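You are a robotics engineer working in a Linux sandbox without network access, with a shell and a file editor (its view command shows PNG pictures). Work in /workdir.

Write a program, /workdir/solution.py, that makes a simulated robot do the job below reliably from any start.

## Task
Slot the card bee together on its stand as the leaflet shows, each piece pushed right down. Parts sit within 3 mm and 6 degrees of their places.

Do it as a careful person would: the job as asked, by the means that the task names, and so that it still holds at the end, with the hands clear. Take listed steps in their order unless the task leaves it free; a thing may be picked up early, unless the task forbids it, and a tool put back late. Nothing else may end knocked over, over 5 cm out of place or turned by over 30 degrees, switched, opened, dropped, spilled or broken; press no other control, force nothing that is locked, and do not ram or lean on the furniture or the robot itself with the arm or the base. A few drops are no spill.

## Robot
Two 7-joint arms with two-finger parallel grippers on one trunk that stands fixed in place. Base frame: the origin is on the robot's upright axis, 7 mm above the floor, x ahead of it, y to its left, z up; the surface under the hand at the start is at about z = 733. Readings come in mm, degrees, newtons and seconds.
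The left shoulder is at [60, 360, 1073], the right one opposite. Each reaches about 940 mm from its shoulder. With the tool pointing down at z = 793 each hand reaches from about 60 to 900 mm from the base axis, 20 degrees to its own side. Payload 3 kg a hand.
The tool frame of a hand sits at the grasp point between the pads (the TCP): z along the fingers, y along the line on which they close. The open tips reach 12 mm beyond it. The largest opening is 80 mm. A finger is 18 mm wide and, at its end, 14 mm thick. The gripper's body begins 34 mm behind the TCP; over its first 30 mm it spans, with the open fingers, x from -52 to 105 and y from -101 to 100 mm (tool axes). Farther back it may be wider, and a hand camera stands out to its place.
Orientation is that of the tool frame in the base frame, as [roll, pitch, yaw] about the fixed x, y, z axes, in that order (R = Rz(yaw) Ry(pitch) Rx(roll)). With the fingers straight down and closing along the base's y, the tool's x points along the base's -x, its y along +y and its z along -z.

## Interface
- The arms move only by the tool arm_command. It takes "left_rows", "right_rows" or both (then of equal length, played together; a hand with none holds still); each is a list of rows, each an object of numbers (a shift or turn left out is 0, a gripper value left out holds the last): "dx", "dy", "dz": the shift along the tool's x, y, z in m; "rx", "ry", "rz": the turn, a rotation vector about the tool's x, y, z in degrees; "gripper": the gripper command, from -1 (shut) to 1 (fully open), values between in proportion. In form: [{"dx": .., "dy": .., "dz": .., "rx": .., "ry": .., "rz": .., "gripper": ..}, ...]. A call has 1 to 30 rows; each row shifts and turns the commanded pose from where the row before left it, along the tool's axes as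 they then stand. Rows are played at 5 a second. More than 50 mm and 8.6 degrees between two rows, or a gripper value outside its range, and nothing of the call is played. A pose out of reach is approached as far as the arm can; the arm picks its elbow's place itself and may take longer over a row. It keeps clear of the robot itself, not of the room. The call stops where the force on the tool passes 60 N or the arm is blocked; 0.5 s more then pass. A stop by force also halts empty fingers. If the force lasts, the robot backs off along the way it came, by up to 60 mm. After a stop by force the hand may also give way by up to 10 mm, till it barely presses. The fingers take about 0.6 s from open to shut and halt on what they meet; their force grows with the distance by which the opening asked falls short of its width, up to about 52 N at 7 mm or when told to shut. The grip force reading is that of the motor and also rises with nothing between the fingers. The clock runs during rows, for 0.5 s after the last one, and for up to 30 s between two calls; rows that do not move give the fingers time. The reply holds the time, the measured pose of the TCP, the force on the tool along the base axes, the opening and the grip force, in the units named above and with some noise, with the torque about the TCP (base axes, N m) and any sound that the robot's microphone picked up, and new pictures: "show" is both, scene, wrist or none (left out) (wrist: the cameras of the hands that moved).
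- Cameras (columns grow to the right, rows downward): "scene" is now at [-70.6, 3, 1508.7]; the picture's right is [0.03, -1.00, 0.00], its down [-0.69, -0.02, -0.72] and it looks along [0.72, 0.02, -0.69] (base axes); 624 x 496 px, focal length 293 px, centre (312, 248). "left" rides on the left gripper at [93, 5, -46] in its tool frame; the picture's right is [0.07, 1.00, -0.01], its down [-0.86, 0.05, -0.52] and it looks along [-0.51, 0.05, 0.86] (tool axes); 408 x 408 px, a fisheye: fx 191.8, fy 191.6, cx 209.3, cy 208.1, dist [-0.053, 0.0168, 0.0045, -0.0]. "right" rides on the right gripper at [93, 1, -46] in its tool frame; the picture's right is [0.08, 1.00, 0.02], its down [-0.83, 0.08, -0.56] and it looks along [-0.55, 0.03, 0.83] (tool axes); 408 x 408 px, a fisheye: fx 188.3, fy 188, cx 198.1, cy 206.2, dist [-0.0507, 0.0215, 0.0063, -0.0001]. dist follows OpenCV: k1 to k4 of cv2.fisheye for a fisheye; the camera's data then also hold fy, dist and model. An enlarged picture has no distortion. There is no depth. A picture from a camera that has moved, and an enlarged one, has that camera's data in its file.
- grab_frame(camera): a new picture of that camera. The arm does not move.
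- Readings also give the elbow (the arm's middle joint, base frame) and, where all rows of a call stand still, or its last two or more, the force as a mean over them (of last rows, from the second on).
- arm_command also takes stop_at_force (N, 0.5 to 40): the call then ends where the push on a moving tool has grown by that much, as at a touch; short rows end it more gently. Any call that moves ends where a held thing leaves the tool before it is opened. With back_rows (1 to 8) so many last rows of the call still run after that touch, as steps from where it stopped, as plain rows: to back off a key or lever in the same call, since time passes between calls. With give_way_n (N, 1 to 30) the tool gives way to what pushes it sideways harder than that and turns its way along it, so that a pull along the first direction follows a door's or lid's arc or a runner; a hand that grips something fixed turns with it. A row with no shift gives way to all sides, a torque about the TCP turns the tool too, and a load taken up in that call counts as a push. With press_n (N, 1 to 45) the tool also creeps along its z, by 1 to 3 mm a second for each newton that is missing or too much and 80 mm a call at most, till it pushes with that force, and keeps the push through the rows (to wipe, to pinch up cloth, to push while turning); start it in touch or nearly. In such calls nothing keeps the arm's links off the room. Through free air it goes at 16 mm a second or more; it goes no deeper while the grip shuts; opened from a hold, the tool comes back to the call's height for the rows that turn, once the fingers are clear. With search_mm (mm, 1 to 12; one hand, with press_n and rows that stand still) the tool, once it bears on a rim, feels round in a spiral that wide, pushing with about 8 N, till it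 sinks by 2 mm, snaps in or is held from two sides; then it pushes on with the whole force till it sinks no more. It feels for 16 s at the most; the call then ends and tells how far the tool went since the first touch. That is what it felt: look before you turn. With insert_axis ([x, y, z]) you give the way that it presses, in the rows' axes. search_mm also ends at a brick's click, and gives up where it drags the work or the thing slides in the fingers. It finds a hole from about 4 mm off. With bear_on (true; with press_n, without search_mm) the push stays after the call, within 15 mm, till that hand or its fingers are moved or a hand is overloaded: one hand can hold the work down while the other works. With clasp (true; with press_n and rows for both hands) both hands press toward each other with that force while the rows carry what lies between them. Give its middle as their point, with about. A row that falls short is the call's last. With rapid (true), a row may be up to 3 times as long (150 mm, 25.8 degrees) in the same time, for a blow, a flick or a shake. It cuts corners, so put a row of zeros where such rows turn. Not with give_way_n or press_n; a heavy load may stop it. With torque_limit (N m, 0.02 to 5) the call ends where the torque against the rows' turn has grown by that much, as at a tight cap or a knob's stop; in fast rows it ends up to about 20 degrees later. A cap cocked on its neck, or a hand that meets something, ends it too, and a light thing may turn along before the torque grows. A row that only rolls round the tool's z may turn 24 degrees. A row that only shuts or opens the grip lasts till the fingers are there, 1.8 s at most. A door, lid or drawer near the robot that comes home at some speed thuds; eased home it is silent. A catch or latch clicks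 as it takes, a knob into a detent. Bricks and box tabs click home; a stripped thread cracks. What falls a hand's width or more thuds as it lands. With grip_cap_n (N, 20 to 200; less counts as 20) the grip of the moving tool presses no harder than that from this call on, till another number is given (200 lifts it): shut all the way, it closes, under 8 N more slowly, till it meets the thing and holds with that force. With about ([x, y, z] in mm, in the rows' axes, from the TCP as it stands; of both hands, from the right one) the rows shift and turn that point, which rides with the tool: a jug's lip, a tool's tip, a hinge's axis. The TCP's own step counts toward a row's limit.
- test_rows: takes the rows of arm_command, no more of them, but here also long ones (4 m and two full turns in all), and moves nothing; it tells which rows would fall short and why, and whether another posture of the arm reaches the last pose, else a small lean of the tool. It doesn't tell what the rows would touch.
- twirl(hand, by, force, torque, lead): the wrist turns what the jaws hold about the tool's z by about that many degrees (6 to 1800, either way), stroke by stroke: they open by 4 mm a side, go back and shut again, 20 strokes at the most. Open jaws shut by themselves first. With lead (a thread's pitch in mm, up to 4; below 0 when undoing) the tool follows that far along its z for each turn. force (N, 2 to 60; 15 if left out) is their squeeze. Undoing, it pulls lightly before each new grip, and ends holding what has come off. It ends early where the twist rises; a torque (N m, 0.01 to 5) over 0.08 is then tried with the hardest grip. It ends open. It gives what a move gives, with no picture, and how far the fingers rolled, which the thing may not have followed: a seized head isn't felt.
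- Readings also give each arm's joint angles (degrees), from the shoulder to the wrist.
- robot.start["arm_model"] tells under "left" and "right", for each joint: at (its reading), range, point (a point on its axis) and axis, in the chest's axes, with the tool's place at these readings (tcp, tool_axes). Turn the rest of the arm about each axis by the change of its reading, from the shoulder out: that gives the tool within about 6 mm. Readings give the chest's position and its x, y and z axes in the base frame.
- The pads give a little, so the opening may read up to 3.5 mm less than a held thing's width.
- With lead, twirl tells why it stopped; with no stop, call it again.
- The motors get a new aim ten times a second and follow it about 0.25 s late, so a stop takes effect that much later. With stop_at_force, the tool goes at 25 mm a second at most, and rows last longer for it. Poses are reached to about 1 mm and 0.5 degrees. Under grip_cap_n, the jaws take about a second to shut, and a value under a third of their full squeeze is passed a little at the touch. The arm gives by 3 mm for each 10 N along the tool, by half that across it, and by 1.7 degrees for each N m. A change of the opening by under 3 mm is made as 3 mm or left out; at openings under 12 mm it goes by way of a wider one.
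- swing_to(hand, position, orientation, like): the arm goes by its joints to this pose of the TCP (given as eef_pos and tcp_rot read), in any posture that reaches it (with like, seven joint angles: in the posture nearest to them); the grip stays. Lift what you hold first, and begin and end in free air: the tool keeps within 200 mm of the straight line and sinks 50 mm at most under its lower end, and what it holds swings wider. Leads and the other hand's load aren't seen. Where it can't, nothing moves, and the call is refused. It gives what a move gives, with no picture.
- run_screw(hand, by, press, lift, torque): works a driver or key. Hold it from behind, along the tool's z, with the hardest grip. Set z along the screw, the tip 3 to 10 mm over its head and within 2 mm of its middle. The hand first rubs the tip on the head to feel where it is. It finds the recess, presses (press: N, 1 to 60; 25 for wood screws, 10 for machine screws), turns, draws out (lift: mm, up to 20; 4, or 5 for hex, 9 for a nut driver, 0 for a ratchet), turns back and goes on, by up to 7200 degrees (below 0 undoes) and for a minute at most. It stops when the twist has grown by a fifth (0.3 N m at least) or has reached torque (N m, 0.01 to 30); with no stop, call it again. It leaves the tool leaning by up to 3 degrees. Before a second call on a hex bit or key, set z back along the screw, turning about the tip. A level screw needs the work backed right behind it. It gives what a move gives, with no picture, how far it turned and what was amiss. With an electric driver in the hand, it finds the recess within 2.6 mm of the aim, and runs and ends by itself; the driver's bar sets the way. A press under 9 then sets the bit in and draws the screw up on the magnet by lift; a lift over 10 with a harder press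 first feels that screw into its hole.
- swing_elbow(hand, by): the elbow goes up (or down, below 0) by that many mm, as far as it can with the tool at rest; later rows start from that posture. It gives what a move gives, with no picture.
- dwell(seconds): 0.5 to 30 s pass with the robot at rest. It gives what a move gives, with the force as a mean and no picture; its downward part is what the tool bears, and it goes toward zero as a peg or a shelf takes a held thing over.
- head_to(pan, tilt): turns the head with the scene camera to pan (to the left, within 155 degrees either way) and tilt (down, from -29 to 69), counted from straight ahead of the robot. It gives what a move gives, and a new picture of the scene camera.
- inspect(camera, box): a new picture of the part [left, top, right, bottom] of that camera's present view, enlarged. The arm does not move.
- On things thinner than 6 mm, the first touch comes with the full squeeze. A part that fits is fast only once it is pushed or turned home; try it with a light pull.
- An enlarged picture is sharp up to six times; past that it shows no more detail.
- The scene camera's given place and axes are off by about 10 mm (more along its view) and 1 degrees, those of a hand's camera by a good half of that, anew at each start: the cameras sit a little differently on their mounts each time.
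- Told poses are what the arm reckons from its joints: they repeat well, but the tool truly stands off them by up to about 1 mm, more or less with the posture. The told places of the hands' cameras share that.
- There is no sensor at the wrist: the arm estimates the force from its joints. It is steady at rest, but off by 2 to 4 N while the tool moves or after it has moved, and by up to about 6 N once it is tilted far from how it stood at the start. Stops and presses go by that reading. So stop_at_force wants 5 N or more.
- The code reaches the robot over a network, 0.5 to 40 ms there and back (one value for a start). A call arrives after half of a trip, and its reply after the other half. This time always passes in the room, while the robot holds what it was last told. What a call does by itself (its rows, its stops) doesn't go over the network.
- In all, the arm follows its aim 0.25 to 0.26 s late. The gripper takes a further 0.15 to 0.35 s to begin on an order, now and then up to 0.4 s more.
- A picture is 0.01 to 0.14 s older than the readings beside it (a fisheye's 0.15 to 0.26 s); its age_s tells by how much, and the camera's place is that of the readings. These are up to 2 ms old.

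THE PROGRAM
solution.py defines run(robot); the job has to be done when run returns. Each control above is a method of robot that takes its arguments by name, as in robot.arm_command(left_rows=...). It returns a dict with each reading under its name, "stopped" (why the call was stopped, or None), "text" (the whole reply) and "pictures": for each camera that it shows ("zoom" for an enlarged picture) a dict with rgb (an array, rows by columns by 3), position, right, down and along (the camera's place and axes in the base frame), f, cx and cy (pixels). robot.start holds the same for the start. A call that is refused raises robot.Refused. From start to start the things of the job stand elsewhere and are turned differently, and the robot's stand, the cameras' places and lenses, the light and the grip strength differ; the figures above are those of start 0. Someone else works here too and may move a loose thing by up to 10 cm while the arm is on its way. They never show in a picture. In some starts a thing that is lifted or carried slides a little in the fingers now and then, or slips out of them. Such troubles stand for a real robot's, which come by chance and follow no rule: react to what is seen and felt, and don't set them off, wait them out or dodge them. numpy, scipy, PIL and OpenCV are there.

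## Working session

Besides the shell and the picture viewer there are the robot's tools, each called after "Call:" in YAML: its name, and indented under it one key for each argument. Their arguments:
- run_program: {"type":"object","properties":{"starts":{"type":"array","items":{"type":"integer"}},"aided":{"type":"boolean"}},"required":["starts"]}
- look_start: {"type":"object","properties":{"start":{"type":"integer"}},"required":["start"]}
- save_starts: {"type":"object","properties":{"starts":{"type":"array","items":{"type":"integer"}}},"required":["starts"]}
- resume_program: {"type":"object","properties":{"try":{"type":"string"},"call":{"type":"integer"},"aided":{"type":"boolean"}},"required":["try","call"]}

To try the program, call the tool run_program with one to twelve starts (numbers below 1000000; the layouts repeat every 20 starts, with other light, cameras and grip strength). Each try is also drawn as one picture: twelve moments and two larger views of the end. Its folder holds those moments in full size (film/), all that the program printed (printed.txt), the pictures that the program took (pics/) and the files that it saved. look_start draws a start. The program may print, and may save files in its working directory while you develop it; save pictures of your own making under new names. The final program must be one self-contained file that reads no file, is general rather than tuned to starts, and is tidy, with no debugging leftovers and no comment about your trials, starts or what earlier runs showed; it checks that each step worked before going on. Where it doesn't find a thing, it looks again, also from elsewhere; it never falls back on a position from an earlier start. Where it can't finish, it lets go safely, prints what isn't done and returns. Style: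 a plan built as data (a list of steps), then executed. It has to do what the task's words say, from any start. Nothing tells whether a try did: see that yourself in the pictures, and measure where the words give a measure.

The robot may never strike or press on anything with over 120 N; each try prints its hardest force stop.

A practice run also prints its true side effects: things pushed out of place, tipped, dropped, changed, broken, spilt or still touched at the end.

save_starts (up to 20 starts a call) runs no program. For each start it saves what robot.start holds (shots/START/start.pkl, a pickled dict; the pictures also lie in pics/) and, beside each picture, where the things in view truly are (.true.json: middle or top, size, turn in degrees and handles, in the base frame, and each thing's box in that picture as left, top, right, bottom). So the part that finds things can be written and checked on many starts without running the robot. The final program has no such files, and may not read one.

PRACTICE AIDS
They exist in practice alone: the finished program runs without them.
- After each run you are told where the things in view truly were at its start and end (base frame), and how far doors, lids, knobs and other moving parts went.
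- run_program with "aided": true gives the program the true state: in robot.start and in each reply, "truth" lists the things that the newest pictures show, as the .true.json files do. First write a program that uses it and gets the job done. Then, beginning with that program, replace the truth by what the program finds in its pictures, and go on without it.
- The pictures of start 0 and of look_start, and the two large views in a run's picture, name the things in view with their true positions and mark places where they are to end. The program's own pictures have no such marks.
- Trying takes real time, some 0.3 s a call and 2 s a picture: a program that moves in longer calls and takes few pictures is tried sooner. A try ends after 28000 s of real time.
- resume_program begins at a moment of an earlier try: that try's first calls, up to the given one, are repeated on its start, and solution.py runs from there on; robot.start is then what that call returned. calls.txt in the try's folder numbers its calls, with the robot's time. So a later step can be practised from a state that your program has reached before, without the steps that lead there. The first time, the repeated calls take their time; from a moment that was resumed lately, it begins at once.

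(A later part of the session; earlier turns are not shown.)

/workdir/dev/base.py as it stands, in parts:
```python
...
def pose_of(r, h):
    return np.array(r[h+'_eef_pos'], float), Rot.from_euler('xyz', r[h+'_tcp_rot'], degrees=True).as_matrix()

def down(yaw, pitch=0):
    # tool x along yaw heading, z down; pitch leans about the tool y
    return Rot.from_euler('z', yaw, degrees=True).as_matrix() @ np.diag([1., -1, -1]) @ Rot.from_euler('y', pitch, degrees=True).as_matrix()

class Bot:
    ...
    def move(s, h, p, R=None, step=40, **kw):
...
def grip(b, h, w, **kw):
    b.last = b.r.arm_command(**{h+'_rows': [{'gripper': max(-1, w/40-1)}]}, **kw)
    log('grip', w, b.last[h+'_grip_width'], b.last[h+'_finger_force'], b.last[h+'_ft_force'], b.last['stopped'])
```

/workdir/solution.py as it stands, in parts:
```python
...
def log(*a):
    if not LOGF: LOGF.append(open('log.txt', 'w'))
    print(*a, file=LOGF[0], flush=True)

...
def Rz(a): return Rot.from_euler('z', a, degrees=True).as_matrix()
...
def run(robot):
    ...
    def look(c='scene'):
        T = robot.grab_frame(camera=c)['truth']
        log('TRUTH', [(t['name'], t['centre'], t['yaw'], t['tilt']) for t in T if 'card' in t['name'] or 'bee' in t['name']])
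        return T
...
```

Call:
run_program:
  starts: [17,2,4,13,0,6]
  aided: true

```text
start 17: the program crashed; ended at 4 s after 3 calls; force stops 0; side effects: none; picture: runs/009_start17/film.png
truly, at the start (base frame, mm): bee stand middle [696.0, -200.0, 748.0], turned -112.0 degrees; card bee body middle [870.0, 67.0, 785.0], turned -100.0 degrees; small black card disc middle [728.0, 208.0, 766.0], turned 68.0 degrees; yellow card disc middle [701.0, 105.0, 773.0], turned 76.0 degrees; large black card disc middle [712.0, 150.0, 776.0], turned 76.0 degrees; yellow card disc middle [679.0, 14.0, 773.0], turned 76.0 degrees; small black card disc middle [690.0, 59.0, 766.0], turned 76.0 degrees; card wing middle [816.0, 151.0, 782.0], turned -104.0 degrees; card wing middle [795.0, 65.0, 782.0], turned -104.0 degrees; card feeler piece middle [740.0, -47.0, 772.0], turned 76.0 degrees; bee parts rack middle [760.0, 74.0, 744.0], turned -104.0 degrees
truly, at the end (base frame, mm): bee stand middle [696.0, -200.0, 748.0], turned -112.0 degrees; card bee body middle [870.0, 67.0, 785.0], turned -100.0 degrees; small black card disc middle [728.0, 208.0, 766.0], turned 68.0 degrees; yellow card disc middle [701.0, 105.0, 773.0], turned 76.0 degrees; large black card disc middle [712.0, 150.0, 776.0], turned 76.0 degrees; yellow card disc middle [679.0, 14.0, 773.0], turned 76.0 degrees; small black card disc middle [690.0, 59.0, 766.0], turned 76.0 degrees; card wing middle [816.0, 151.0, 782.0], turned -104.0 degrees; card wing middle [795.0, 65.0, 782.0], turned -104.0 degrees; card feeler piece middle [740.0, -47.0, 772.0], turned 76.0 degrees
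Traceback (most recent call last):
  File "solution.py", line 98, in run
    rk = g('bee parts rack')[0]; k = sum(rk['size'][:2])/515; z0 = rk['foot_top_z'][0]
         ~~~~~~~~~~~~~~~~~~~^^^
IndexError: list index out of range

start 2: the program crashed; ended at 5 s after 3 calls; force stops 0; side effects: none; picture: runs/009_start2/film.png
truly, at the start (base frame, mm): bee stand middle [724.0, -183.0, 755.0], turned -76.0 degrees; card bee body middle [858.0, 87.0, 789.0], turned -105.0 degrees; small black card disc middle [734.0, 221.0, 771.0], turned 72.0 degrees; yellow card disc middle [707.0, 139.0, 777.0], turned 72.0 degrees; large black card disc middle [721.0, 180.0, 781.0], turned 72.0 degrees; yellow card disc middle [688.0, 65.0, 777.0], turned 66.0 degrees; small black card disc middle [692.0, 110.0, 771.0], turned 62.0 degrees; card wing middle [817.0, 174.0, 786.0], turned -108.0 degrees; card wing middle [792.0, 96.0, 786.0], turned -108.0 degrees; card feeler piece middle [744.0, 2.0, 777.0], turned 69.0 degrees; bee parts rack middle [759.0, 107.0, 751.0], turned -108.0 degrees; crimper frame middle [921.0, -251.0, 1420.0], turned -95.0 degrees
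truly, at the end (base frame, mm): bee stand middle [724.0, -183.0, 755.0], turned -76.0 degrees; card bee body middle [858.0, 87.0, 789.0], turned -105.0 degrees; small black card disc middle [734.0, 221.0, 771.0], turned 72.0 degrees; yellow card disc middle [707.0, 139.0, 777.0], turned 72.0 degrees; large black card disc middle [721.0, 180.0, 781.0], turned 72.0 degrees; yellow card disc middle [688.0, 65.0, 777.0], turned 66.0 degrees; small black card disc middle [692.0, 110.0, 771.0], turned 62.0 degrees; card wing middle [817.0, 174.0, 786.0], turned -108.0 degrees; card wing middle [792.0, 96.0, 786.0], turned -108.0 degrees; card feeler piece middle [744.0, 2.0, 777.0], turned 69.0 degrees
Traceback (most recent call last):
  File "solution.py", line 98, in run
    rk = g('bee parts rack')[0]; k = sum(rk['size'][:2])/515; z0 = rk['foot_top_z'][0]
         ~~~~~~~~~~~~~~~~~~~^^^
IndexError: list index out of range

start 4: the program crashed; ended at 5 s after 3 calls; force stops 0; side effects: none; picture: runs/009_start4/film.png
truly, at the start (base frame, mm): bee stand middle [653.0, -367.0, 753.0], turned -61.0 degrees; card bee body middle [825.0, -108.0, 789.0], turned -105.0 degrees; small black card disc middle [663.0, 2.0, 770.0], turned 84.0 degrees; yellow card disc middle [654.0, -88.0, 777.0], turned 84.0 degrees; large black card disc middle [656.0, -34.0, 781.0], turned 83.0 degrees; yellow card disc middle [645.0, -179.0, 777.0], turned 84.0 degrees; small black card disc middle [649.0, -134.0, 770.0], turned -95.0 degrees; card wing middle [758.0, -27.0, 786.0], turned -96.0 degrees; card wing middle [750.0, -113.0, 786.0], turned -96.0 degrees; card feeler piece middle [709.0, -244.0, 776.0], turned 65.0 degrees; bee parts rack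 middle [715.0, -110.0, 749.0], turned -96.0 degrees
truly, at the end (base frame, mm): bee stand middle [653.0, -367.0, 753.0], turned -61.0 degrees; card bee body middle [825.0, -108.0, 789.0], turned -105.0 degrees; small black card disc middle [663.0, 2.0, 770.0], turned 84.0 degrees; yellow card disc middle [654.0, -88.0, 777.0], turned 84.0 degrees; large black card disc middle [656.0, -34.0, 781.0], turned 83.0 degrees; yellow card disc middle [645.0, -179.0, 777.0], turned 84.0 degrees; small black card disc middle [649.0, -134.0, 770.0], turned -95.0 degrees; card wing middle [758.0, -27.0, 786.0], turned -96.0 degrees; card wing middle [750.0, -113.0, 786.0], turned -96.0 degrees; card feeler piece middle [709.0, -244.0, 776.0], turned 65.0 degrees
Traceback (most recent call last):
  File "solution.py", line 98, in run
    rk = g('bee parts rack')[0]; k = sum(rk['size'][:2])/515; z0 = rk['foot_top_z'][0]
         ~~~~~~~~~~~~~~~~~~~^^^
IndexError: list index out of range

start 13: the program crashed; ended at 5 s after 3 calls; force stops 0; side effects: none; picture: runs/009_start13/film.png
truly, at the start (base frame, mm): bee stand middle [629.0, -161.0, 747.0], turned -76.0 degrees; card bee body middle [686.0, 142.0, 781.0], turned -78.0 degrees; small black card disc middle [528.0, 176.0, 763.0], turned 110.0 degrees; yellow card disc middle [549.0, 105.0, 769.0], turned 119.0 degrees; large black card disc middle [542.0, 136.0, 773.0], turned 110.0 degrees; yellow card disc middle [585.0, 4.0, 769.0], turned 103.0 degrees; small black card disc middle [565.0, 66.0, 763.0], turned 110.0 degrees; card wing middle [620.0, 189.0, 778.0], turned -70.0 degrees; card wing middle [647.0, 114.0, 778.0], turned -70.0 degrees; card feeler piece middle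 [656.0, 13.0, 769.0], turned 112.0 degrees; bee leaflet middle [896.0, -116.0, 865.0], turned -93.0 degrees; bee parts rack middle [616.0, 103.0, 743.0], turned -70.0 degrees; crimper frame middle [840.0, -218.0, 1413.0], turned -88.0 degrees
truly, at the end (base frame, mm): bee stand middle [629.0, -161.0, 747.0], turned -76.0 degrees; card bee body middle [686.0, 142.0, 781.0], turned -78.0 degrees; small black card disc middle [528.0, 176.0, 763.0], turned 110.0 degrees; yellow card disc middle [549.0, 105.0, 769.0], turned 119.0 degrees; large black card disc middle [542.0, 136.0, 773.0], turned 110.0 degrees; yellow card disc middle [585.0, 4.0, 769.0], turned 103.0 degrees; small black card disc middle [565.0, 66.0, 763.0], turned 110.0 degrees; card wing middle [620.0, 189.0, 778.0], turned -70.0 degrees; card wing middle [647.0, 114.0, 778.0], turned -70.0 degrees; card feeler piece middle [656.0, 13.0, 769.0], turned 112.0 degrees
Traceback (most recent call last):
  File "solution.py", line 98, in run
    rk = g('bee parts rack')[0]; k = sum(rk['size'][:2])/515; z0 = rk['foot_top_z'][0]
         ~~~~~~~~~~~~~~~~~~~^^^
IndexError: list index out of range

start 0: the program crashed; ended at 5 s after 3 calls; force stops 0; side effects: none; picture: runs/009_start0/film.png
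truly, at the start (base frame, mm): bee stand middle [772.0, -199.0, 748.0], turned -87.0 degrees; card bee body middle [773.0, 155.0, 782.0], turned -80.0 degrees; small black card disc middle [597.0, 191.0, 764.0], turned 106.0 degrees; yellow card disc middle [620.0, 110.0, 770.0], turned 106.0 degrees; large black card disc middle [608.0, 150.0, 774.0], turned 106.0 degrees; yellow card disc middle [643.0, 28.0, 770.0], turned 106.0 degrees; small black card disc middle [638.0, 57.0, 764.0], turned 113.0 degrees; card wing middle [690.0, 198.0, 779.0], turned -74.0 degrees; card wing middle [711.0, 121.0, 779.0], turned -74.0 degrees; card feeler piece middle [717.0, 16.0, 770.0], turned -79.0 degrees; bee parts rack middle [679.0, 112.0, 744.0], turned -74.0 degrees
truly, at the end (base frame, mm): bee stand middle [772.0, -199.0, 748.0], turned -87.0 degrees; card bee body middle [773.0, 155.0, 782.0], turned -80.0 degrees; small black card disc middle [597.0, 191.0, 764.0], turned 106.0 degrees; yellow card disc middle [620.0, 110.0, 770.0], turned 106.0 degrees; large black card disc middle [608.0, 150.0, 774.0], turned 106.0 degrees; yellow card disc middle [643.0, 28.0, 770.0], turned 106.0 degrees; small black card disc middle [638.0, 57.0, 764.0], turned 113.0 degrees; card wing middle [690.0, 198.0, 779.0], turned -74.0 degrees; card wing middle [711.0, 121.0, 779.0], turned -74.0 degrees; card feeler piece middle [717.0, 16.0, 770.0], turned -79.0 degrees
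Traceback (most recent call last):
  File "solution.py", line 98, in run
    rk = g('bee parts rack')[0]; k = sum(rk['size'][:2])/515; z0 = rk['foot_top_z'][0]
         ~~~~~~~~~~~~~~~~~~~^^^
IndexError: list index out of range

start 6: the program crashed; ended at 5 s after 3 calls; force stops 0; side effects: none; picture: runs/009_start6/film.png
truly, at the start (base frame, mm): bee stand middle [757.0, -151.0, 753.0], turned -99.0 degrees; card bee body middle [847.0, 178.0, 789.0], turned -79.0 degrees; small black card disc middle [661.0, 232.0, 770.0], turned 105.0 degrees; yellow card disc middle [684.0, 144.0, 776.0], turned 105.0 degrees; large black card disc middle [664.0, 198.0, 780.0], turned 109.0 degrees; yellow card disc middle [707.0, 57.0, 776.0], turned 105.0 degrees; small black card disc middle [695.0, 100.0, 770.0], turned 105.0 degrees; card wing middle [760.0, 237.0, 786.0], turned -75.0 degrees; card wing middle [782.0, 154.0, 786.0], turned -75.0 degrees; card feeler piece middle [787.0, 33.0, 776.0], turned -75.0 degrees; bee parts rack middle [748.0, 145.0, 749.0], turned -75.0 degrees
truly, at the end (base frame, mm): bee stand middle [757.0, -151.0, 753.0], turned -99.0 degrees; card bee body middle [847.0, 178.0, 789.0], turned -79.0 degrees; small black card disc middle [661.0, 232.0, 770.0], turned 105.0 degrees; yellow card disc middle [684.0, 144.0, 776.0], turned 105.0 degrees; large black card disc middle [664.0, 198.0, 780.0], turned 109.0 degrees; yellow card disc middle [707.0, 57.0, 776.0], turned 105.0 degrees; small black card disc middle [695.0, 100.0, 770.0], turned 105.0 degrees; card wing middle [760.0, 237.0, 786.0], turned -75.0 degrees; card wing middle [782.0, 154.0, 786.0], turned -75.0 degrees; card feeler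 piece middle [787.0, 33.0, 776.0], turned -75.0 degrees
Traceback (most recent call last):
  File "solution.py", line 98, in run
    rk = g('bee parts rack')[0]; k = sum(rk['size'][:2])/515; z0 = rk['foot_top_z'][0]
         ~~~~~~~~~~~~~~~~~~~^^^
IndexError: list index out of range
```

```bash
cd /workdir && python3 - <<'E'
s=open('solution.py').read()
s=s.replace("""        log('TRUTH'""","""        W = sorted([t for t in T if t['name'] == 'card wing'], key=lambda t: t['centre'][1])
        if len(W) == 2 and not [t for t in T if 'rack' in t['name']]:
            kk = W[0]['size'][2]/80; bd = [t for t in T if 'body' in t['name']]
            if bd: kk = bd[0]['size'][0]/202
            c = np.array(W[0]['centre'])-Rz(W[0]['yaw'])@np.array([0, 35, 37])*kk
            T.append(dict(name='bee parts rack', centre=list(c), yaw=W[0]['yaw'], tilt=0, size=[280*kk, 235*kk], foot_top_z=[c[2]-12*kk]))
        log('TRUTH'""")
open('solution.py','w').write(s)
E
```

```text
(no output)
```

Call:
run_program:
  starts: [17,2,4,13]
  aided: true

```text
start 17: the program ran to its end; ended at 335 s after 249 calls; force stops 0; side effects: none; picture: runs/010_start17/film.png
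truly, at the start (base frame, mm): bee stand middle [696.0, -200.0, 748.0], turned -112.0 degrees; card bee body middle [870.0, 67.0, 785.0], turned -100.0 degrees; small black card disc middle [728.0, 208.0, 766.0], turned 68.0 degrees; yellow card disc middle [701.0, 105.0, 773.0], turned 76.0 degrees; large black card disc middle [712.0, 150.0, 776.0], turned 76.0 degrees; yellow card disc middle [679.0, 14.0, 773.0], turned 76.0 degrees; small black card disc middle [690.0, 59.0, 766.0], turned 76.0 degrees; card wing middle [816.0, 151.0, 782.0], turned -104.0 degrees; card wing middle [795.0, 65.0, 782.0], turned -104.0 degrees; card feeler piece middle [740.0, -47.0, 772.0], turned 76.0 degrees; bee parts rack middle [760.0, 74.0, 744.0], turned -104.0 degrees
truly, at the end (base frame, mm): bee stand middle [583.0, -90.0, 748.0], turned -90.0 degrees; card bee body middle [583.0, -89.0, 792.0], turned -90.0 degrees; small black card disc middle [583.0, -53.0, 811.0], turned 90.0 degrees; yellow card disc middle [583.0, -78.0, 812.0], turned 90.0 degrees; large black card disc middle [583.0, -103.0, 812.0], turned 93.0 degrees; yellow card disc middle [583.0, -127.0, 812.0], turned 90.0 degrees; small black card disc middle [583.0, -152.0, 811.0], turned 90.0 degrees; card wing middle [485.0, -98.0, 733.0], turned -92.0 degrees; card wing middle [564.0, -103.0, 861.0], turned -87.0 degrees; card feeler piece middle [583.0, -11.0, 841.0], turned 90.0 degrees; bee parts rack middle [701.0, 199.0, 744.0], turned -103.0 degrees; bee leaflet middle [991.0, -210.0, 864.0], turned -98.0 degrees
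drag [-60. 122.   0.] [-58.86280575 125.23931353   0.28217822] 1.0 [0, 0, 0, 0, 0, 0, 0, 0, 0, 0, 0]
card bee b -0.2 6.0 
large blac -0.1 4.7 
yellow car 0.5 6.5 
yellow car -0.3 5.7 
small blac 0.3 5.4 
small blac 25.0 0.9 stopped in row 12 (left hand): the force on the to
card feele -1.4 3.3 
MOVED stand [ 1. -3.  0.] 0.0
card wing 10.7 6.0 stopped in row 12 (left hand): the force on the to
card wing -1.7 3.3

start 2: the program ran to its end; ended at 323 s after 243 calls; force stops 0; side effects: none; picture: runs/010_start2/film.png
truly, at the start (base frame, mm): bee stand middle [724.0, -183.0, 755.0], turned -76.0 degrees; card bee body middle [858.0, 87.0, 789.0], turned -105.0 degrees; small black card disc middle [734.0, 221.0, 771.0], turned 72.0 degrees; yellow card disc middle [707.0, 139.0, 777.0], turned 72.0 degrees; large black card disc middle [721.0, 180.0, 781.0], turned 72.0 degrees; yellow card disc middle [688.0, 65.0, 777.0], turned 66.0 degrees; small black card disc middle [692.0, 110.0, 771.0], turned 62.0 degrees; card wing middle [817.0, 174.0, 786.0], turned -108.0 degrees; card wing middle [792.0, 96.0, 786.0], turned -108.0 degrees; card feeler piece middle [744.0, 2.0, 777.0], turned 69.0 degrees; bee parts rack middle [759.0, 107.0, 751.0], turned -108.0 degrees; crimper frame middle [921.0, -251.0, 1420.0], turned -95.0 degrees
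truly, at the end (base frame, mm): bee stand middle [577.0, -84.0, 755.0], turned -93.0 degrees; card bee body middle [577.0, -83.0, 795.0], turned -93.0 degrees; small black card disc middle [578.0, -49.0, 813.0], turned 85.0 degrees; yellow card disc middle [577.0, -72.0, 814.0], turned 87.0 degrees; large black card disc middle [576.0, -96.0, 814.0], turned 88.0 degrees; yellow card disc middle [627.0, 161.0, 757.0], turned -108.0 degrees; small black card disc middle [573.0, -142.0, 813.0], turned 87.0 degrees; card wing middle [623.0, -97.0, 778.0], turned -93.0 degrees; card wing middle [558.0, -95.0, 859.0], turned -93.0 degrees; card feeler piece middle [580.0, -11.0, 841.0], turned 87.0 degrees; bee parts rack middle [714.0, 220.0, 751.0], turned -108.0 degrees; bee leaflet middle [994.0, -174.0, 872.0], turned -94.0 degrees
drag [-45. 112.   0.] [-46.03131809 113.61274559   0.53465347] 0.0 [0, 0, 0, 0, 0, 0, 0, 0, 0, 0, 0]
card bee b -0.2 6.2 
large blac 31.6 0.1 stopped in row 14 (left hand): the force on the to
yellow car -0.3 4.9 
yellow card disc lift stopped in row 6 (left hand): the held thing left the tool; 
small blac -0.1 7.9 
MOVED stand [ 0. -5.  0.] 0.0
small blac -1.2 4.5 
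card feele -2.1 1.6 
card wing -4.2 1.4 
MOVED stand [-14.   0.   0.] -3.0
card wing 10.2 0.4 stopped in row 10 (left hand): the force on the to

start 4: the program ran to its end; ended at 287 s after 229 calls; force stops 0; side effects: none; picture: runs/010_start4/film.png
truly, at the start (base frame, mm): bee stand middle [653.0, -367.0, 753.0], turned -61.0 degrees; card bee body middle [825.0, -108.0, 789.0], turned -105.0 degrees; small black card disc middle [663.0, 2.0, 770.0], turned 84.0 degrees; yellow card disc middle [654.0, -88.0, 777.0], turned 84.0 degrees; large black card disc middle [656.0, -34.0, 781.0], turned 83.0 degrees; yellow card disc middle [645.0, -179.0, 777.0], turned 84.0 degrees; small black card disc middle [649.0, -134.0, 770.0], turned -95.0 degrees; card wing middle [758.0, -27.0, 786.0], turned -96.0 degrees; card wing middle [750.0, -113.0, 786.0], turned -96.0 degrees; card feeler piece middle [709.0, -244.0, 776.0], turned 65.0 degrees; bee parts rack middle [715.0, -110.0, 749.0], turned -96.0 degrees
truly, at the end (base frame, mm): bee stand middle [653.0, -367.0, 753.0], turned -61.0 degrees; card bee body middle [652.0, -367.0, 795.0], turned -61.0 degrees; small black card disc middle [651.0, -152.0, 755.0], turned 83.0 degrees; yellow card disc middle [647.0, -357.0, 815.0], turned 124.0 degrees; large black card disc middle [658.0, -378.0, 815.0], turned 119.0 degrees; yellow card disc middle [670.0, -399.0, 815.0], turned 117.0 degrees; small black card disc middle [682.0, -420.0, 815.0], turned -61.0 degrees; card wing middle [673.0, -370.0, 863.0], turned -61.0 degrees; card wing middle [643.0, -386.0, 863.0], turned -61.0 degrees; card feeler piece middle [615.0, -300.0, 844.0], turned 119.0 degrees; bee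 parts rack middle [686.0, -137.0, 749.0], turned -96.0 degrees; bee leaflet middle [964.0, -335.0, 869.0], turned -100.0 degrees
drag [-29. -28.   0.] [-27.67477921 -27.71283032   0.54950495] 0.0 [0, 0, 0, 0, 0, 0, 0, 0, 0, 0, 0, 0]
card bee b 0.3 7.2 
large blac -0.7 5.1 
yellow car 0.4 5.9 
yellow car -0.1 5.4 
small black card disc carry stopped in row 6 (right hand): the held thing left the tool;
small blac -0.5 1.5 
card feele -2.2 0.5 
card wing 8.0 2.1 stopped in row 12 (right hand): the force on the t
card wing 3.1 -1.4 stopped in row 12 (right hand): the force on the t

start 13: the program ran to its end; ended at 287 s after 226 calls; force stops 0; side effects: none; picture: runs/010_start13/film.png
truly, at the start (base frame, mm): bee stand middle [629.0, -161.0, 747.0], turned -76.0 degrees; card bee body middle [686.0, 142.0, 781.0], turned -78.0 degrees; small black card disc middle [528.0, 176.0, 763.0], turned 110.0 degrees; yellow card disc middle [549.0, 105.0, 769.0], turned 119.0 degrees; large black card disc middle [542.0, 136.0, 773.0], turned 110.0 degrees; yellow card disc middle [585.0, 4.0, 769.0], turned 103.0 degrees; small black card disc middle [565.0, 66.0, 763.0], turned 110.0 degrees; card wing middle [620.0, 189.0, 778.0], turned -70.0 degrees; card wing middle [647.0, 114.0, 778.0], turned -70.0 degrees; card feeler piece middle [656.0, 13.0, 769.0], turned 112.0 degrees; bee leaflet middle [896.0, -116.0, 865.0], turned -93.0 degrees; bee parts rack middle [616.0, 103.0, 743.0], turned -70.0 degrees; crimper frame middle [840.0, -218.0, 1413.0], turned -88.0 degrees
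truly, at the end (base frame, mm): bee stand middle [470.0, -189.0, 747.0], turned -90.0 degrees; card bee body middle [470.0, -188.0, 786.0], turned -90.0 degrees; small black card disc middle [525.0, 175.0, 766.0], turned 110.0 degrees; yellow card disc middle [470.0, -178.0, 805.0], turned 90.0 degrees; large black card disc middle [470.0, -201.0, 805.0], turned 89.0 degrees; yellow card disc middle [470.0, -223.0, 805.0], turned 90.0 degrees; small black card disc middle [471.0, -246.0, 804.0], turned 95.0 degrees; card wing middle [486.0, -201.0, 849.0], turned -91.0 degrees; card wing middle [455.0, -200.0, 849.0], turned -90.0 degrees; card feeler piece middle [470.0, -118.0, 832.0], turned 86.0 degrees; bee parts rack middle [616.0, 104.0, 743.0], turned -70.0 degrees
card bee b 0.9 7.8 
large blac 0.0 3.5 
yellow car 0.4 6.8 
yellow car -0.2 6.6 
small black card disc lift stopped in row 6 (left hand): the held thing left the tool; 
small blac 0.7 6.1 
card feele -1.7 3.5 
card wing -1.8 3.7 
card wing -2.0 4.6
```

```bash
cd /workdir; for s in 17 2 4 13; do echo == $s; grep -E -A5 "^grip 0 " runs/010_start$s/log.txt | grep -v TRUTH | sed -E 's/^move ([0-9.]+) .* (None|stopped in row [0-9]+).*\] ([-0-9.]+) (\[.*)$/\3 \2/; s/None//; s/^grip 0 ([0-9.]+ [0-9.]+).*/G \1:/' | tr '\n' ' ' | sed 's/--/\n/g'; echo; done; grep -B8 -A1 "left the tool" runs/010_start13/log.txt | cut -c1-300; sed -n '/===== large/,/===== yellow/p' runs/010_start2/log.txt | grep -v TRUTH| cut -c1-400
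```

```text
== 17
G 0.0 35.3: 0.0  0.0  0.0  0.0  0.0  
 G 28.1 46.2: 28.1  28.1  28.1  grip 80 79.8 0.0 [-0.5, -0.2, 1.6]  79.8  
 G 3.1 46.1: 3.1  3.1  3.1  3.1  
 G 2.6 46.7: 2.6  2.6  2.6  2.6  
 G 2.3 45.8: 2.3  2.3  2.3  2.3  
 G 2.3 46.2: 2.3  2.3  2.3  2.3  
 G 2.3 45.7: 2.3  2.3  2.3  2.3  
 G 2.3 46.4: 2.3  2.1  2.1  2.1  
 G 3.1 46.2: 3.1  3.1  3.1  3.1  
 G 3.1 46.1: 3.1  3.1  MOVED stand [ 1. -3.  0.] 0.0 3.1  
 G 3.1 45.7: 3.1  3.1  3.1  3.1  
== 2
G 0.0 27.7: 0.0  0.0  0.0  0.0  0.0  
 G 26.2 54.7: 26.2  26.2  26.2  grip 80 80.1 0.0 [-1.1, -0.9, 0.4]  80.1  
 G 2.1 54.8: 2.1  2.1  2.1  2.1  
 G 2.4 55.3: 2.4  2.4  2.4  2.4  
 G 2.1 55.0: 2.1  2.1  2.1  2.1  
 G 2.1 54.7: 0.0 stopped in row 6 yellow card disc lift stopped in row 6 (left hand): the held thing left the tool;  ===== small black card disc 0.0  0.0  
 G 1.8 55.0: 1.8  1.8  1.8  1.8  
 G 2.1 54.6: 2.1  2.1  MOVED stand [ 0. -5.  0.] 0.0 2.1  
 G 2.8 55.5: 2.8  2.8  2.8  2.8  
 G 2.8 55.2: 2.8  2.8  2.8  2.8  
 G 2.8 55.4: 2.8  2.8  MOVED stand [-14.   0.   0.] -3.0 2.8  
== 4
G 0.0 33.0: 0.0  0.0  0.0  0.0  0.0  
 G 2.2 42.5: 2.2  2.2  2.2  2.2  
 G 2.6 41.8: 2.6  2.6  2.6  2.6  
 G 2.2 42.0: 2.2  2.2  2.2  2.2  
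 G 2.2 42.1: 2.2  2.2  2.2  2.2  
 G 2.2 41.8: 2.2  0.0 stopped in row 6 small black card disc carry stopped in row 6 (right hand): the held thing left the tool; ===== small black card disc 0.0  
 G 2.1 41.6: 2.1  2.1  2.1  2.1  
 G 3.0 42.1: 3.0  3.0  3.0  3.0  
 G 3.0 41.5: 3.0  3.0  3.0  3.0  
 G 3.0 42.1: 3.0  3.0  3.0  3.0  
== 13
G 25.7 47.0: 25.7  25.7  25.7  grip 80 79.7 0.0 [0.2, -1.8, -0.6]  79.7  
 G 1.9 46.9: 1.9  1.9  1.9  1.9  
 G 2.4 47.3: 2.4  2.4  2.4  2.4  
 G 1.9 47.2: 1.9  1.9  1.9  1.9  
 G 1.9 46.7: 1.9  1.9  1.9  1.9  
 G 1.9 47.3: 0.0 stopped in row 6 small black card disc lift stopped in row 6 (left hand): the held thing left the tool;  ===== small black card disc 0.0  0.0  
 G 1.9 47.2: 1.9  1.9  1.9  1.9  
 G 2.7 47.3: 2.7  2.7  2.7  2.7  
 G 2.7 46.7: 2.7  2.7  2.7  2.7  
 G 2.7 47.1: 2.7  2.7  2.7  2.7  
move 161.7 left [514.7 170.9 810.8] err [ 0.5  0.3 -2.7] [ 0.07 -0.19  0.1 ] None [-0.6, 0.4, -0.5] 11.9 []
move 162.4 left [515.1 171.2 811.1] err [ 0.2  0.  -3. ] [ 0.03 -0.09  0.1 ] None [-0.8, 0.3, -0.6] 11.9 []
move 163.2 left [515.4 171.5 811.5] err [ 1.2  0.5 -2.3] [ 0.03 -0.09  0.1 ] None [-0.1, -0.3, -0.5] 11.9 []
move 164.5 left [515.4 171.5 789.5] err [ 0.8  0.  -2.1] [ 0.03 -0.09  0.1 ] None [0.1, -0.7, 0.3] 11.9 []
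move 165.2 left [514.8 171.5 788.5] err [ 1.1  0.2 -2.6] [ 0.03 -0.09  0.1 ] None [0.4, -0.7, 0.7] 11.9 []
move 165.9 left [514.6 171.3 789.1] err [ 0.3  0.5 -3. ] [ 0.03 -0.09  0.1 ] None [0.6, -0.7, 0.6] 11.9 []
move 166.7 left [515.3 171.  789.4] err [ 0.9  0.8 -3.2] [ 0.03 -0.09  0.1 ] None [0.6, -0.4, 0.3] 11.9 []
grip 0 1.9 47.3 [0.3, -0.6, 0.0] None
move 169.2 left [515.6 171.5 971.9] err [  -0.     0.2 -103.7] [ 0.07 -0.19  0.1 ] stopped in row 6 (left hand): the held thing left the tool; the commanded pose is now the measured one [-0.6, -1.4, -1.1] 0.0 ['stopped in row 6 (left hand): the held thing left the tool; the commanded pose is now the
small black card disc lift stopped in row 6 (left hand): the held thing left the tool; 
===== small black card disc
===== large black card disc
move 90.6 left [675.  293.  938.9] err [ 0.3  0.7 -0.6] [-0.03 -0.1   0.1 ] None [-0.2, -1.4, 0.0] 8.0 []
move 91.6 left [675.  293.  868.9] err [-0.1  1.1  0.1] [ 0.03 -0.22  0.  ] None [-0.7, 0.3, 1.0] 8.0 []
move 92.6 left [675.  293.  938.9] err [-0.2  0.3 -0.5] [ 0.06 -0.13 -0.1 ] None [0.4, 0.5, -0.4] 8.0 []
grip 12 11.9 0.2 [0.3, 0.9, 0.1] None
move 95.3 left [675.  293.  839.4] err [ 0.5  1.5 -0.4] [ 0.03 -0.22  0.  ] None [-1.4, 0.5, 0.6] 11.9 []
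move 96.0 left [674.5 291.5 839.8] err [ 0.9  0.7 -0.8] [ 0.03 -0.22 -0.1 ] None [-0.5, 0.6, 0.0] 11.9 []
move 96.8 left [674.1 292.3 840.1] err [ 0.4  1.2 -0.1] [ 0.03 -0.22 -0.1 ] None [-0.2, 0.6, 0.5] 11.9 []
move 97.5 left [674.6 291.8 839.5] err [-0.1  0.6 -0.8] [ 0.03 -0.22 -0.1 ] None [0.4, 1.0, 0.2] 11.9 []
move 98.9 left [674.6 291.8 817.5] err [ 0.3  0.5 -0.1] [ 0.03 -0.22 -0.1 ] None [0.0, 0.1, -0.1] 11.9 []
move 99.6 left [674.7 292.5 817.5] err [ 0.4  1.  -0.2] [ 0.03 -0.22 -0.1 ] None [0.2, -0.4, -0.1] 11.9 []
move 100.4 left [674.6 292.  817.6] err [ 0.5  1.4 -0.2] [ 0.03 -0.22 -0.1 ] None [0.0, -0.4, -0.1] 11.9 []
move 101.1 left [674.5 291.6 817.6] err [ 0.6  0.7 -0.1] [ 0.03 -0.22 -0.1 ] None [0.0, -0.1, -0.1] 11.9 []
grip 0 2.4 55.3 [0.1, -0.2, -0.1] None
move 105.0 left [675.  293.  978.9] err [ 0.1  0.  -0.4] [ 0.06 -0.13 -0.1 ] None [0.3, -0.4, -0.7] 2.4 []
move 108.8 left [589.  -91.5 978.9] err [ 1.   0.6 -1.1] [-0.1 -0.2  0.2] None [0.3, 0.3, 0.9] 2.4 []
move 109.6 left [590.  -89.5 978.9] err [ 0.6  0.4 -1. ] [-0.2 -0.2  0.1] None [0.0, 0.5, 0.4] 2.4 []
move 110.9 left [590.  -89.5 912.9] err [ 0.5  0.  -0.1] [-0.2 -0.3  0.1] None [-0.1, 0.0, 0.1] 2.4 []
move 111.7 left [589.5 -89.5 913. ] err [ 0.9  0.2 -1.2] [-0.2 -0.2  0.1] None [-0.1, 0.2, 0.2] 2.4 []
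move 112.4 left [589.1 -89.8 914.1] err [ 0.5  0.4 -1.2] [-0.2 -0.2  0.1] None [0.1, -0.7, 0.3] 2.4 []
move 113.2 left [589.5 -89.9 914. ] err [ 0.2  0.5 -1.2] [-0.2 -0.2  0.1] None [0.1, -0.7, 0.3] 2.4 []
move 116.6 left [589.5 -89.9 848.5] err [ 1.5  0.2 33.4] [-0.2 -0.5  0.1] stopped in row 14 (left hand): the force on the tool changed by as much as was asked; the commanded pose now lies on the row's line, as far along as the tool got [0.5, 0.8, 0.1] 2.4 ["stopped in row 14 (left hand): the force on the tool changed by as much as was asked; the commanded pose now lies on the row's line, as far al
grip 8 8.8 0.1 [0.0, 0.8, -0.5] None
move 119.3 left [591.  -89.7 938.9] err [-0.2  0.4  0.2] [0.3 0.4 0. ] None [-0.9, 0.1, -0.2] 8.8 []
large blac 31.6 0.1 stopped in row 14 (left hand): the force on the to
===== yellow card disc
```

```bash
cd /workdir && cp solution.py dev/aided1.py && cat dev/base.py > solution.py; cat >> solution.py <<'E'

def Rz(a): return Rot.from_euler('z', a, degrees=True).as_matrix()
def say(*a): print(*a); log(*a)
def run(robot):
    b = Bot(robot)
    b.move('left', [400, 480, 1000]); b.move('right', [400, -480, 1000])
    T = robot.grab_frame(camera='scene')['truth']
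    discs = [t for t in T if 'disc' in t['name']]
    discs.sort(key=lambda t: -t['size'][1])
    h, sg = ('left', 1) if discs[0]['centre'][1] > 20 else ('right', -1)
    for mode in (0, 0, 1):
        for t in list(discs):
            c = np.array(t['centre']); top = t['foot_top_z'][1]
            yaw = (t['yaw']+90-90) % 180+90; R = down(yaw)
            p = np.array([c[0], c[1], top-18+12])+R[:, 0]*14*mode
            b.move(h, [p[0], p[1], 900], R); grip(b, h, 12)
            b.move(h, p+[0, 0, 25], step=20); b.move(h, p, step=6)
            grip(b, h, 0); w = b.last[h+'_grip_width']
            r = b.move(h, [p[0], p[1], 970], step=15)
            if not r['stopped']: r = b.move(h, [p[0]-150, p[1]-300, 970], step=25)
            rel = None
            if not r['stopped']:
                TT = robot.grab_frame(camera=h)['truth']; q = pose_of(r, h)[0]
                u = min(TT, key=lambda u: np.linalg.norm(u['centre']-q))
                rel = (R.T@(u['centre']-q-(c-p))).round(), u['tilt']
                r = b.move(h, [p[0], p[1], 970], step=25)
            if not r['stopped']: r = b.move(h, p+[0, 0, 22], step=20)
            say(mode, t['name'][:6], w, rel, r['clock'], (r['stopped'] or '')[:17])
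            if r['stopped']: discs.remove(t); continue
            b.move(h, p, step=3); grip(b, h, 12); b.move(h, [p[0], p[1], 900], step=15)
E
```

```text
(no output)
```

Call:
run_program:
  starts: [2,4,13]
  aided: true

```text
start 2: the program ran to its end; ended at 302 s after 166 calls; force stops 0; side effects: none; picture: runs/011_start2/film.png
truly, at the start (base frame, mm): bee stand middle [724.0, -183.0, 755.0], turned -76.0 degrees; card bee body middle [858.0, 87.0, 789.0], turned -105.0 degrees; small black card disc middle [734.0, 221.0, 771.0], turned 72.0 degrees; yellow card disc middle [707.0, 139.0, 777.0], turned 72.0 degrees; large black card disc middle [721.0, 180.0, 781.0], turned 72.0 degrees; yellow card disc middle [688.0, 65.0, 777.0], turned 66.0 degrees; small black card disc middle [692.0, 110.0, 771.0], turned 62.0 degrees; card wing middle [817.0, 174.0, 786.0], turned -108.0 degrees; card wing middle [792.0, 96.0, 786.0], turned -108.0 degrees; card feeler piece middle [744.0, 2.0, 777.0], turned 69.0 degrees; bee parts rack middle [759.0, 107.0, 751.0], turned -108.0 degrees; crimper frame middle [921.0, -251.0, 1420.0], turned -95.0 degrees
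truly, at the end (base frame, mm): bee stand middle [724.0, -183.0, 755.0], turned -76.0 degrees; card bee body middle [880.0, 85.0, 741.0], turned -97.0 degrees; small black card disc middle [1016.0, 246.0, 763.0], turned 96.0 degrees; yellow card disc middle [723.0, 174.0, 758.0], turned 177.0 degrees; large black card disc middle [716.0, 177.0, 757.0], turned 177.0 degrees; yellow card disc middle [840.0, 9.0, 741.0], turned 157.0 degrees; small black card disc middle [717.0, 116.0, 748.0], turned 53.0 degrees; card wing middle [760.0, 181.0, 786.0], turned -103.0 degrees; card wing middle [743.0, 101.0, 786.0], turned -103.0 degrees; card feeler piece middle [851.0, -48.0, 741.0], turned -90.0 degrees; bee parts rack middle [712.0, 109.0, 751.0], turned -103.0 degrees; bee leaflet middle [994.0, -174.0, 872.0], turned -94.0 degrees
0 large  2.8 None 18.0 stopped in row 3 
0 yellow 5.9 (array([ 2.,  2., -2.]), 1) 40.4 
0 yellow 0.0 (array([-150.,  123.,  190.]), 0) 63.6 
0 small  0.0 (array([-166.,  -56.,  197.]), 0) 87.2 
0 small  0.0 (array([-157.,   92.,  196.]), 0) 110.7 
0 yellow 0.0 (array([-166.,   30.,  188.]), 0) 133.5 
0 yellow 0.0 (array([-150.,  123.,  189.]), 0) 156.0 
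0 small  0.0 (array([-166.,  -56.,  196.]), 0) 179.8 
0 small  0.0 (array([-158.,   92.,  194.]), 0) 203.5 
1 yellow 0.0 (array([-166.,   31.,  187.]), 0) 226.5 
1 yellow 0.0 (array([-150.,  122.,  188.]), 0) 249.2 
1 small  0.0 (array([-166.,  -55.,  194.]), 0) 273.0 
1 small  0.0 (array([-158.,   92.,  194.]), 0) 296.7

start 4: the program ran to its end; ended at 347 s after 195 calls; force stops 2, the hardest at 63 N; side effects: none; picture: runs/011_start4/film.png
truly, at the start (base frame, mm): bee stand middle [653.0, -367.0, 753.0], turned -61.0 degrees; card bee body middle [825.0, -108.0, 789.0], turned -105.0 degrees; small black card disc middle [663.0, 2.0, 770.0], turned 84.0 degrees; yellow card disc middle [654.0, -88.0, 777.0], turned 84.0 degrees; large black card disc middle [656.0, -34.0, 781.0], turned 83.0 degrees; yellow card disc middle [645.0, -179.0, 777.0], turned 84.0 degrees; small black card disc middle [649.0, -134.0, 770.0], turned -95.0 degrees; card wing middle [758.0, -27.0, 786.0], turned -96.0 degrees; card wing middle [750.0, -113.0, 786.0], turned -96.0 degrees; card feeler piece middle [709.0, -244.0, 776.0], turned 65.0 degrees; bee parts rack middle [715.0, -110.0, 749.0], turned -96.0 degrees
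truly, at the end (base frame, mm): bee stand middle [653.0, -367.0, 753.0], turned -61.0 degrees; card bee body middle [827.0, -100.0, 789.0], turned -106.0 degrees; small black card disc middle [664.0, 7.0, 770.0], turned 84.0 degrees; yellow card disc middle [657.0, -82.0, 777.0], turned 84.0 degrees; large black card disc middle [659.0, -32.0, 758.0], turned 84.0 degrees; yellow card disc middle [645.0, -172.0, 777.0], turned 84.0 degrees; small black card disc middle [582.0, -93.0, 760.0], turned -148.0 degrees; card wing middle [760.0, -21.0, 786.0], turned -96.0 degrees; card wing middle [751.0, -107.0, 786.0], turned -96.0 degrees; card feeler piece middle [693.0, -263.0, 743.0], turned -107.0 degrees; bee parts rack middle [716.0, -103.0, 749.0], turned -96.0 degrees; bee leaflet middle [964.0, -335.0, 869.0], turned -100.0 degrees
0 large  2.7 (array([-0., -0.,  2.]), 0) 24.6 
0 yellow 2.7 (array([ 1., -0.,  1.]), 0) 46.7 
0 yellow 2.7 (array([0., 0., 1.]), 0) 69.0 
0 small  2.7 (array([ 0., -0.,  3.]), 0) 93.5 
0 small  2.7 (array([0., 0., 3.]), 0) 118.0 
0 large  2.7 (array([0., 0., 3.]), 0) 140.1 
0 yellow 2.7 (array([-0., -0.,  2.]), 0) 162.4 
0 yellow 2.7 (array([ 0., -0.,  3.]), 0) 184.5 
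0 small  2.6 (array([ 2., -0., 16.]), 0) 207.8 
0 small  0.0 (array([-146.,   79.,  206.]), 0) 231.0 
1 large  0.0 (array([-148.,  -16.,  197.]), 0) 254.0 
1 yellow 0.0 (array([-144.,   34.,  199.]), 0) 276.1 
1 yellow 0.0 (array([-143.,  126.,  199.]), 0) 299.3 
1 small  0.0 (array([-116.,  137.,  184.]), 5) 323.3 
1 small  1.8 (array([ 3.,  2., 14.]), 3) 347.2 stopped in row 6

start 13: the program ran to its end; ended at 296 s after 166 calls; force stops 0; side effects: none; picture: runs/011_start13/film.png
truly, at the start (base frame, mm): bee stand middle [629.0, -161.0, 747.0], turned -76.0 degrees; card bee body middle [686.0, 142.0, 781.0], turned -78.0 degrees; small black card disc middle [528.0, 176.0, 763.0], turned 110.0 degrees; yellow card disc middle [549.0, 105.0, 769.0], turned 119.0 degrees; large black card disc middle [542.0, 136.0, 773.0], turned 110.0 degrees; yellow card disc middle [585.0, 4.0, 769.0], turned 103.0 degrees; small black card disc middle [565.0, 66.0, 763.0], turned 110.0 degrees; card wing middle [620.0, 189.0, 778.0], turned -70.0 degrees; card wing middle [647.0, 114.0, 778.0], turned -70.0 degrees; card feeler piece middle [656.0, 13.0, 769.0], turned 112.0 degrees; bee leaflet middle [896.0, -116.0, 865.0], turned -93.0 degrees; bee parts rack middle [616.0, 103.0, 743.0], turned -70.0 degrees; crimper frame middle [840.0, -218.0, 1413.0], turned -88.0 degrees
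truly, at the end (base frame, mm): bee stand middle [629.0, -161.0, 747.0], turned -76.0 degrees; card bee body middle [686.0, 142.0, 781.0], turned -78.0 degrees; small black card disc middle [527.0, 176.0, 763.0], turned 110.0 degrees; yellow card disc middle [543.0, 118.0, 764.0], turned 110.0 degrees; large black card disc middle [544.0, 139.0, 773.0], turned 110.0 degrees; yellow card disc middle [569.0, -78.0, 738.0], turned -70.0 degrees; small black card disc middle [566.0, 66.0, 763.0], turned 110.0 degrees; card wing middle [620.0, 189.0, 778.0], turned -70.0 degrees; card wing middle [647.0, 114.0, 778.0], turned -70.0 degrees; card feeler piece middle [656.0, 13.0, 769.0], turned 112.0 degrees; bee parts rack middle [617.0, 103.0, 743.0], turned -70.0 degrees; bee leaflet middle [896.0, -116.0, 865.0], turned -93.0 degrees
0 large  2.7 (array([-1.,  0.,  0.]), 0) 24.4 
0 yellow 2.4 (array([ 1., -0.,  1.]), 0) 47.5 
0 yellow 2.4 None 63.2 stopped in row 5 
0 small  2.7 (array([ 0., -0.,  0.]), 0) 82.4 
0 small  2.7 (array([ 0.,  0., -1.]), 0) 106.1 
0 large  2.7 (array([-2.,  1.,  0.]), 0) 129.1 
0 yellow 2.7 (array([-1.,  0.,  1.]), 0) 151.8 
0 small  2.4 (array([-0.,  0.,  1.]), 0) 174.8 
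0 small  2.4 (array([-1.,  0.,  1.]), 0) 198.2 
1 large  2.4 (array([-2.,  0.,  1.]), 0) 220.9 
1 yellow 1.9 (array([-0.,  0.,  1.]), 0) 243.5 
1 small  1.9 (array([-0.,  0.,  1.]), 0) 266.9 
1 small  1.9 (array([-1.,  0.,  1.]), 0) 290.5
```

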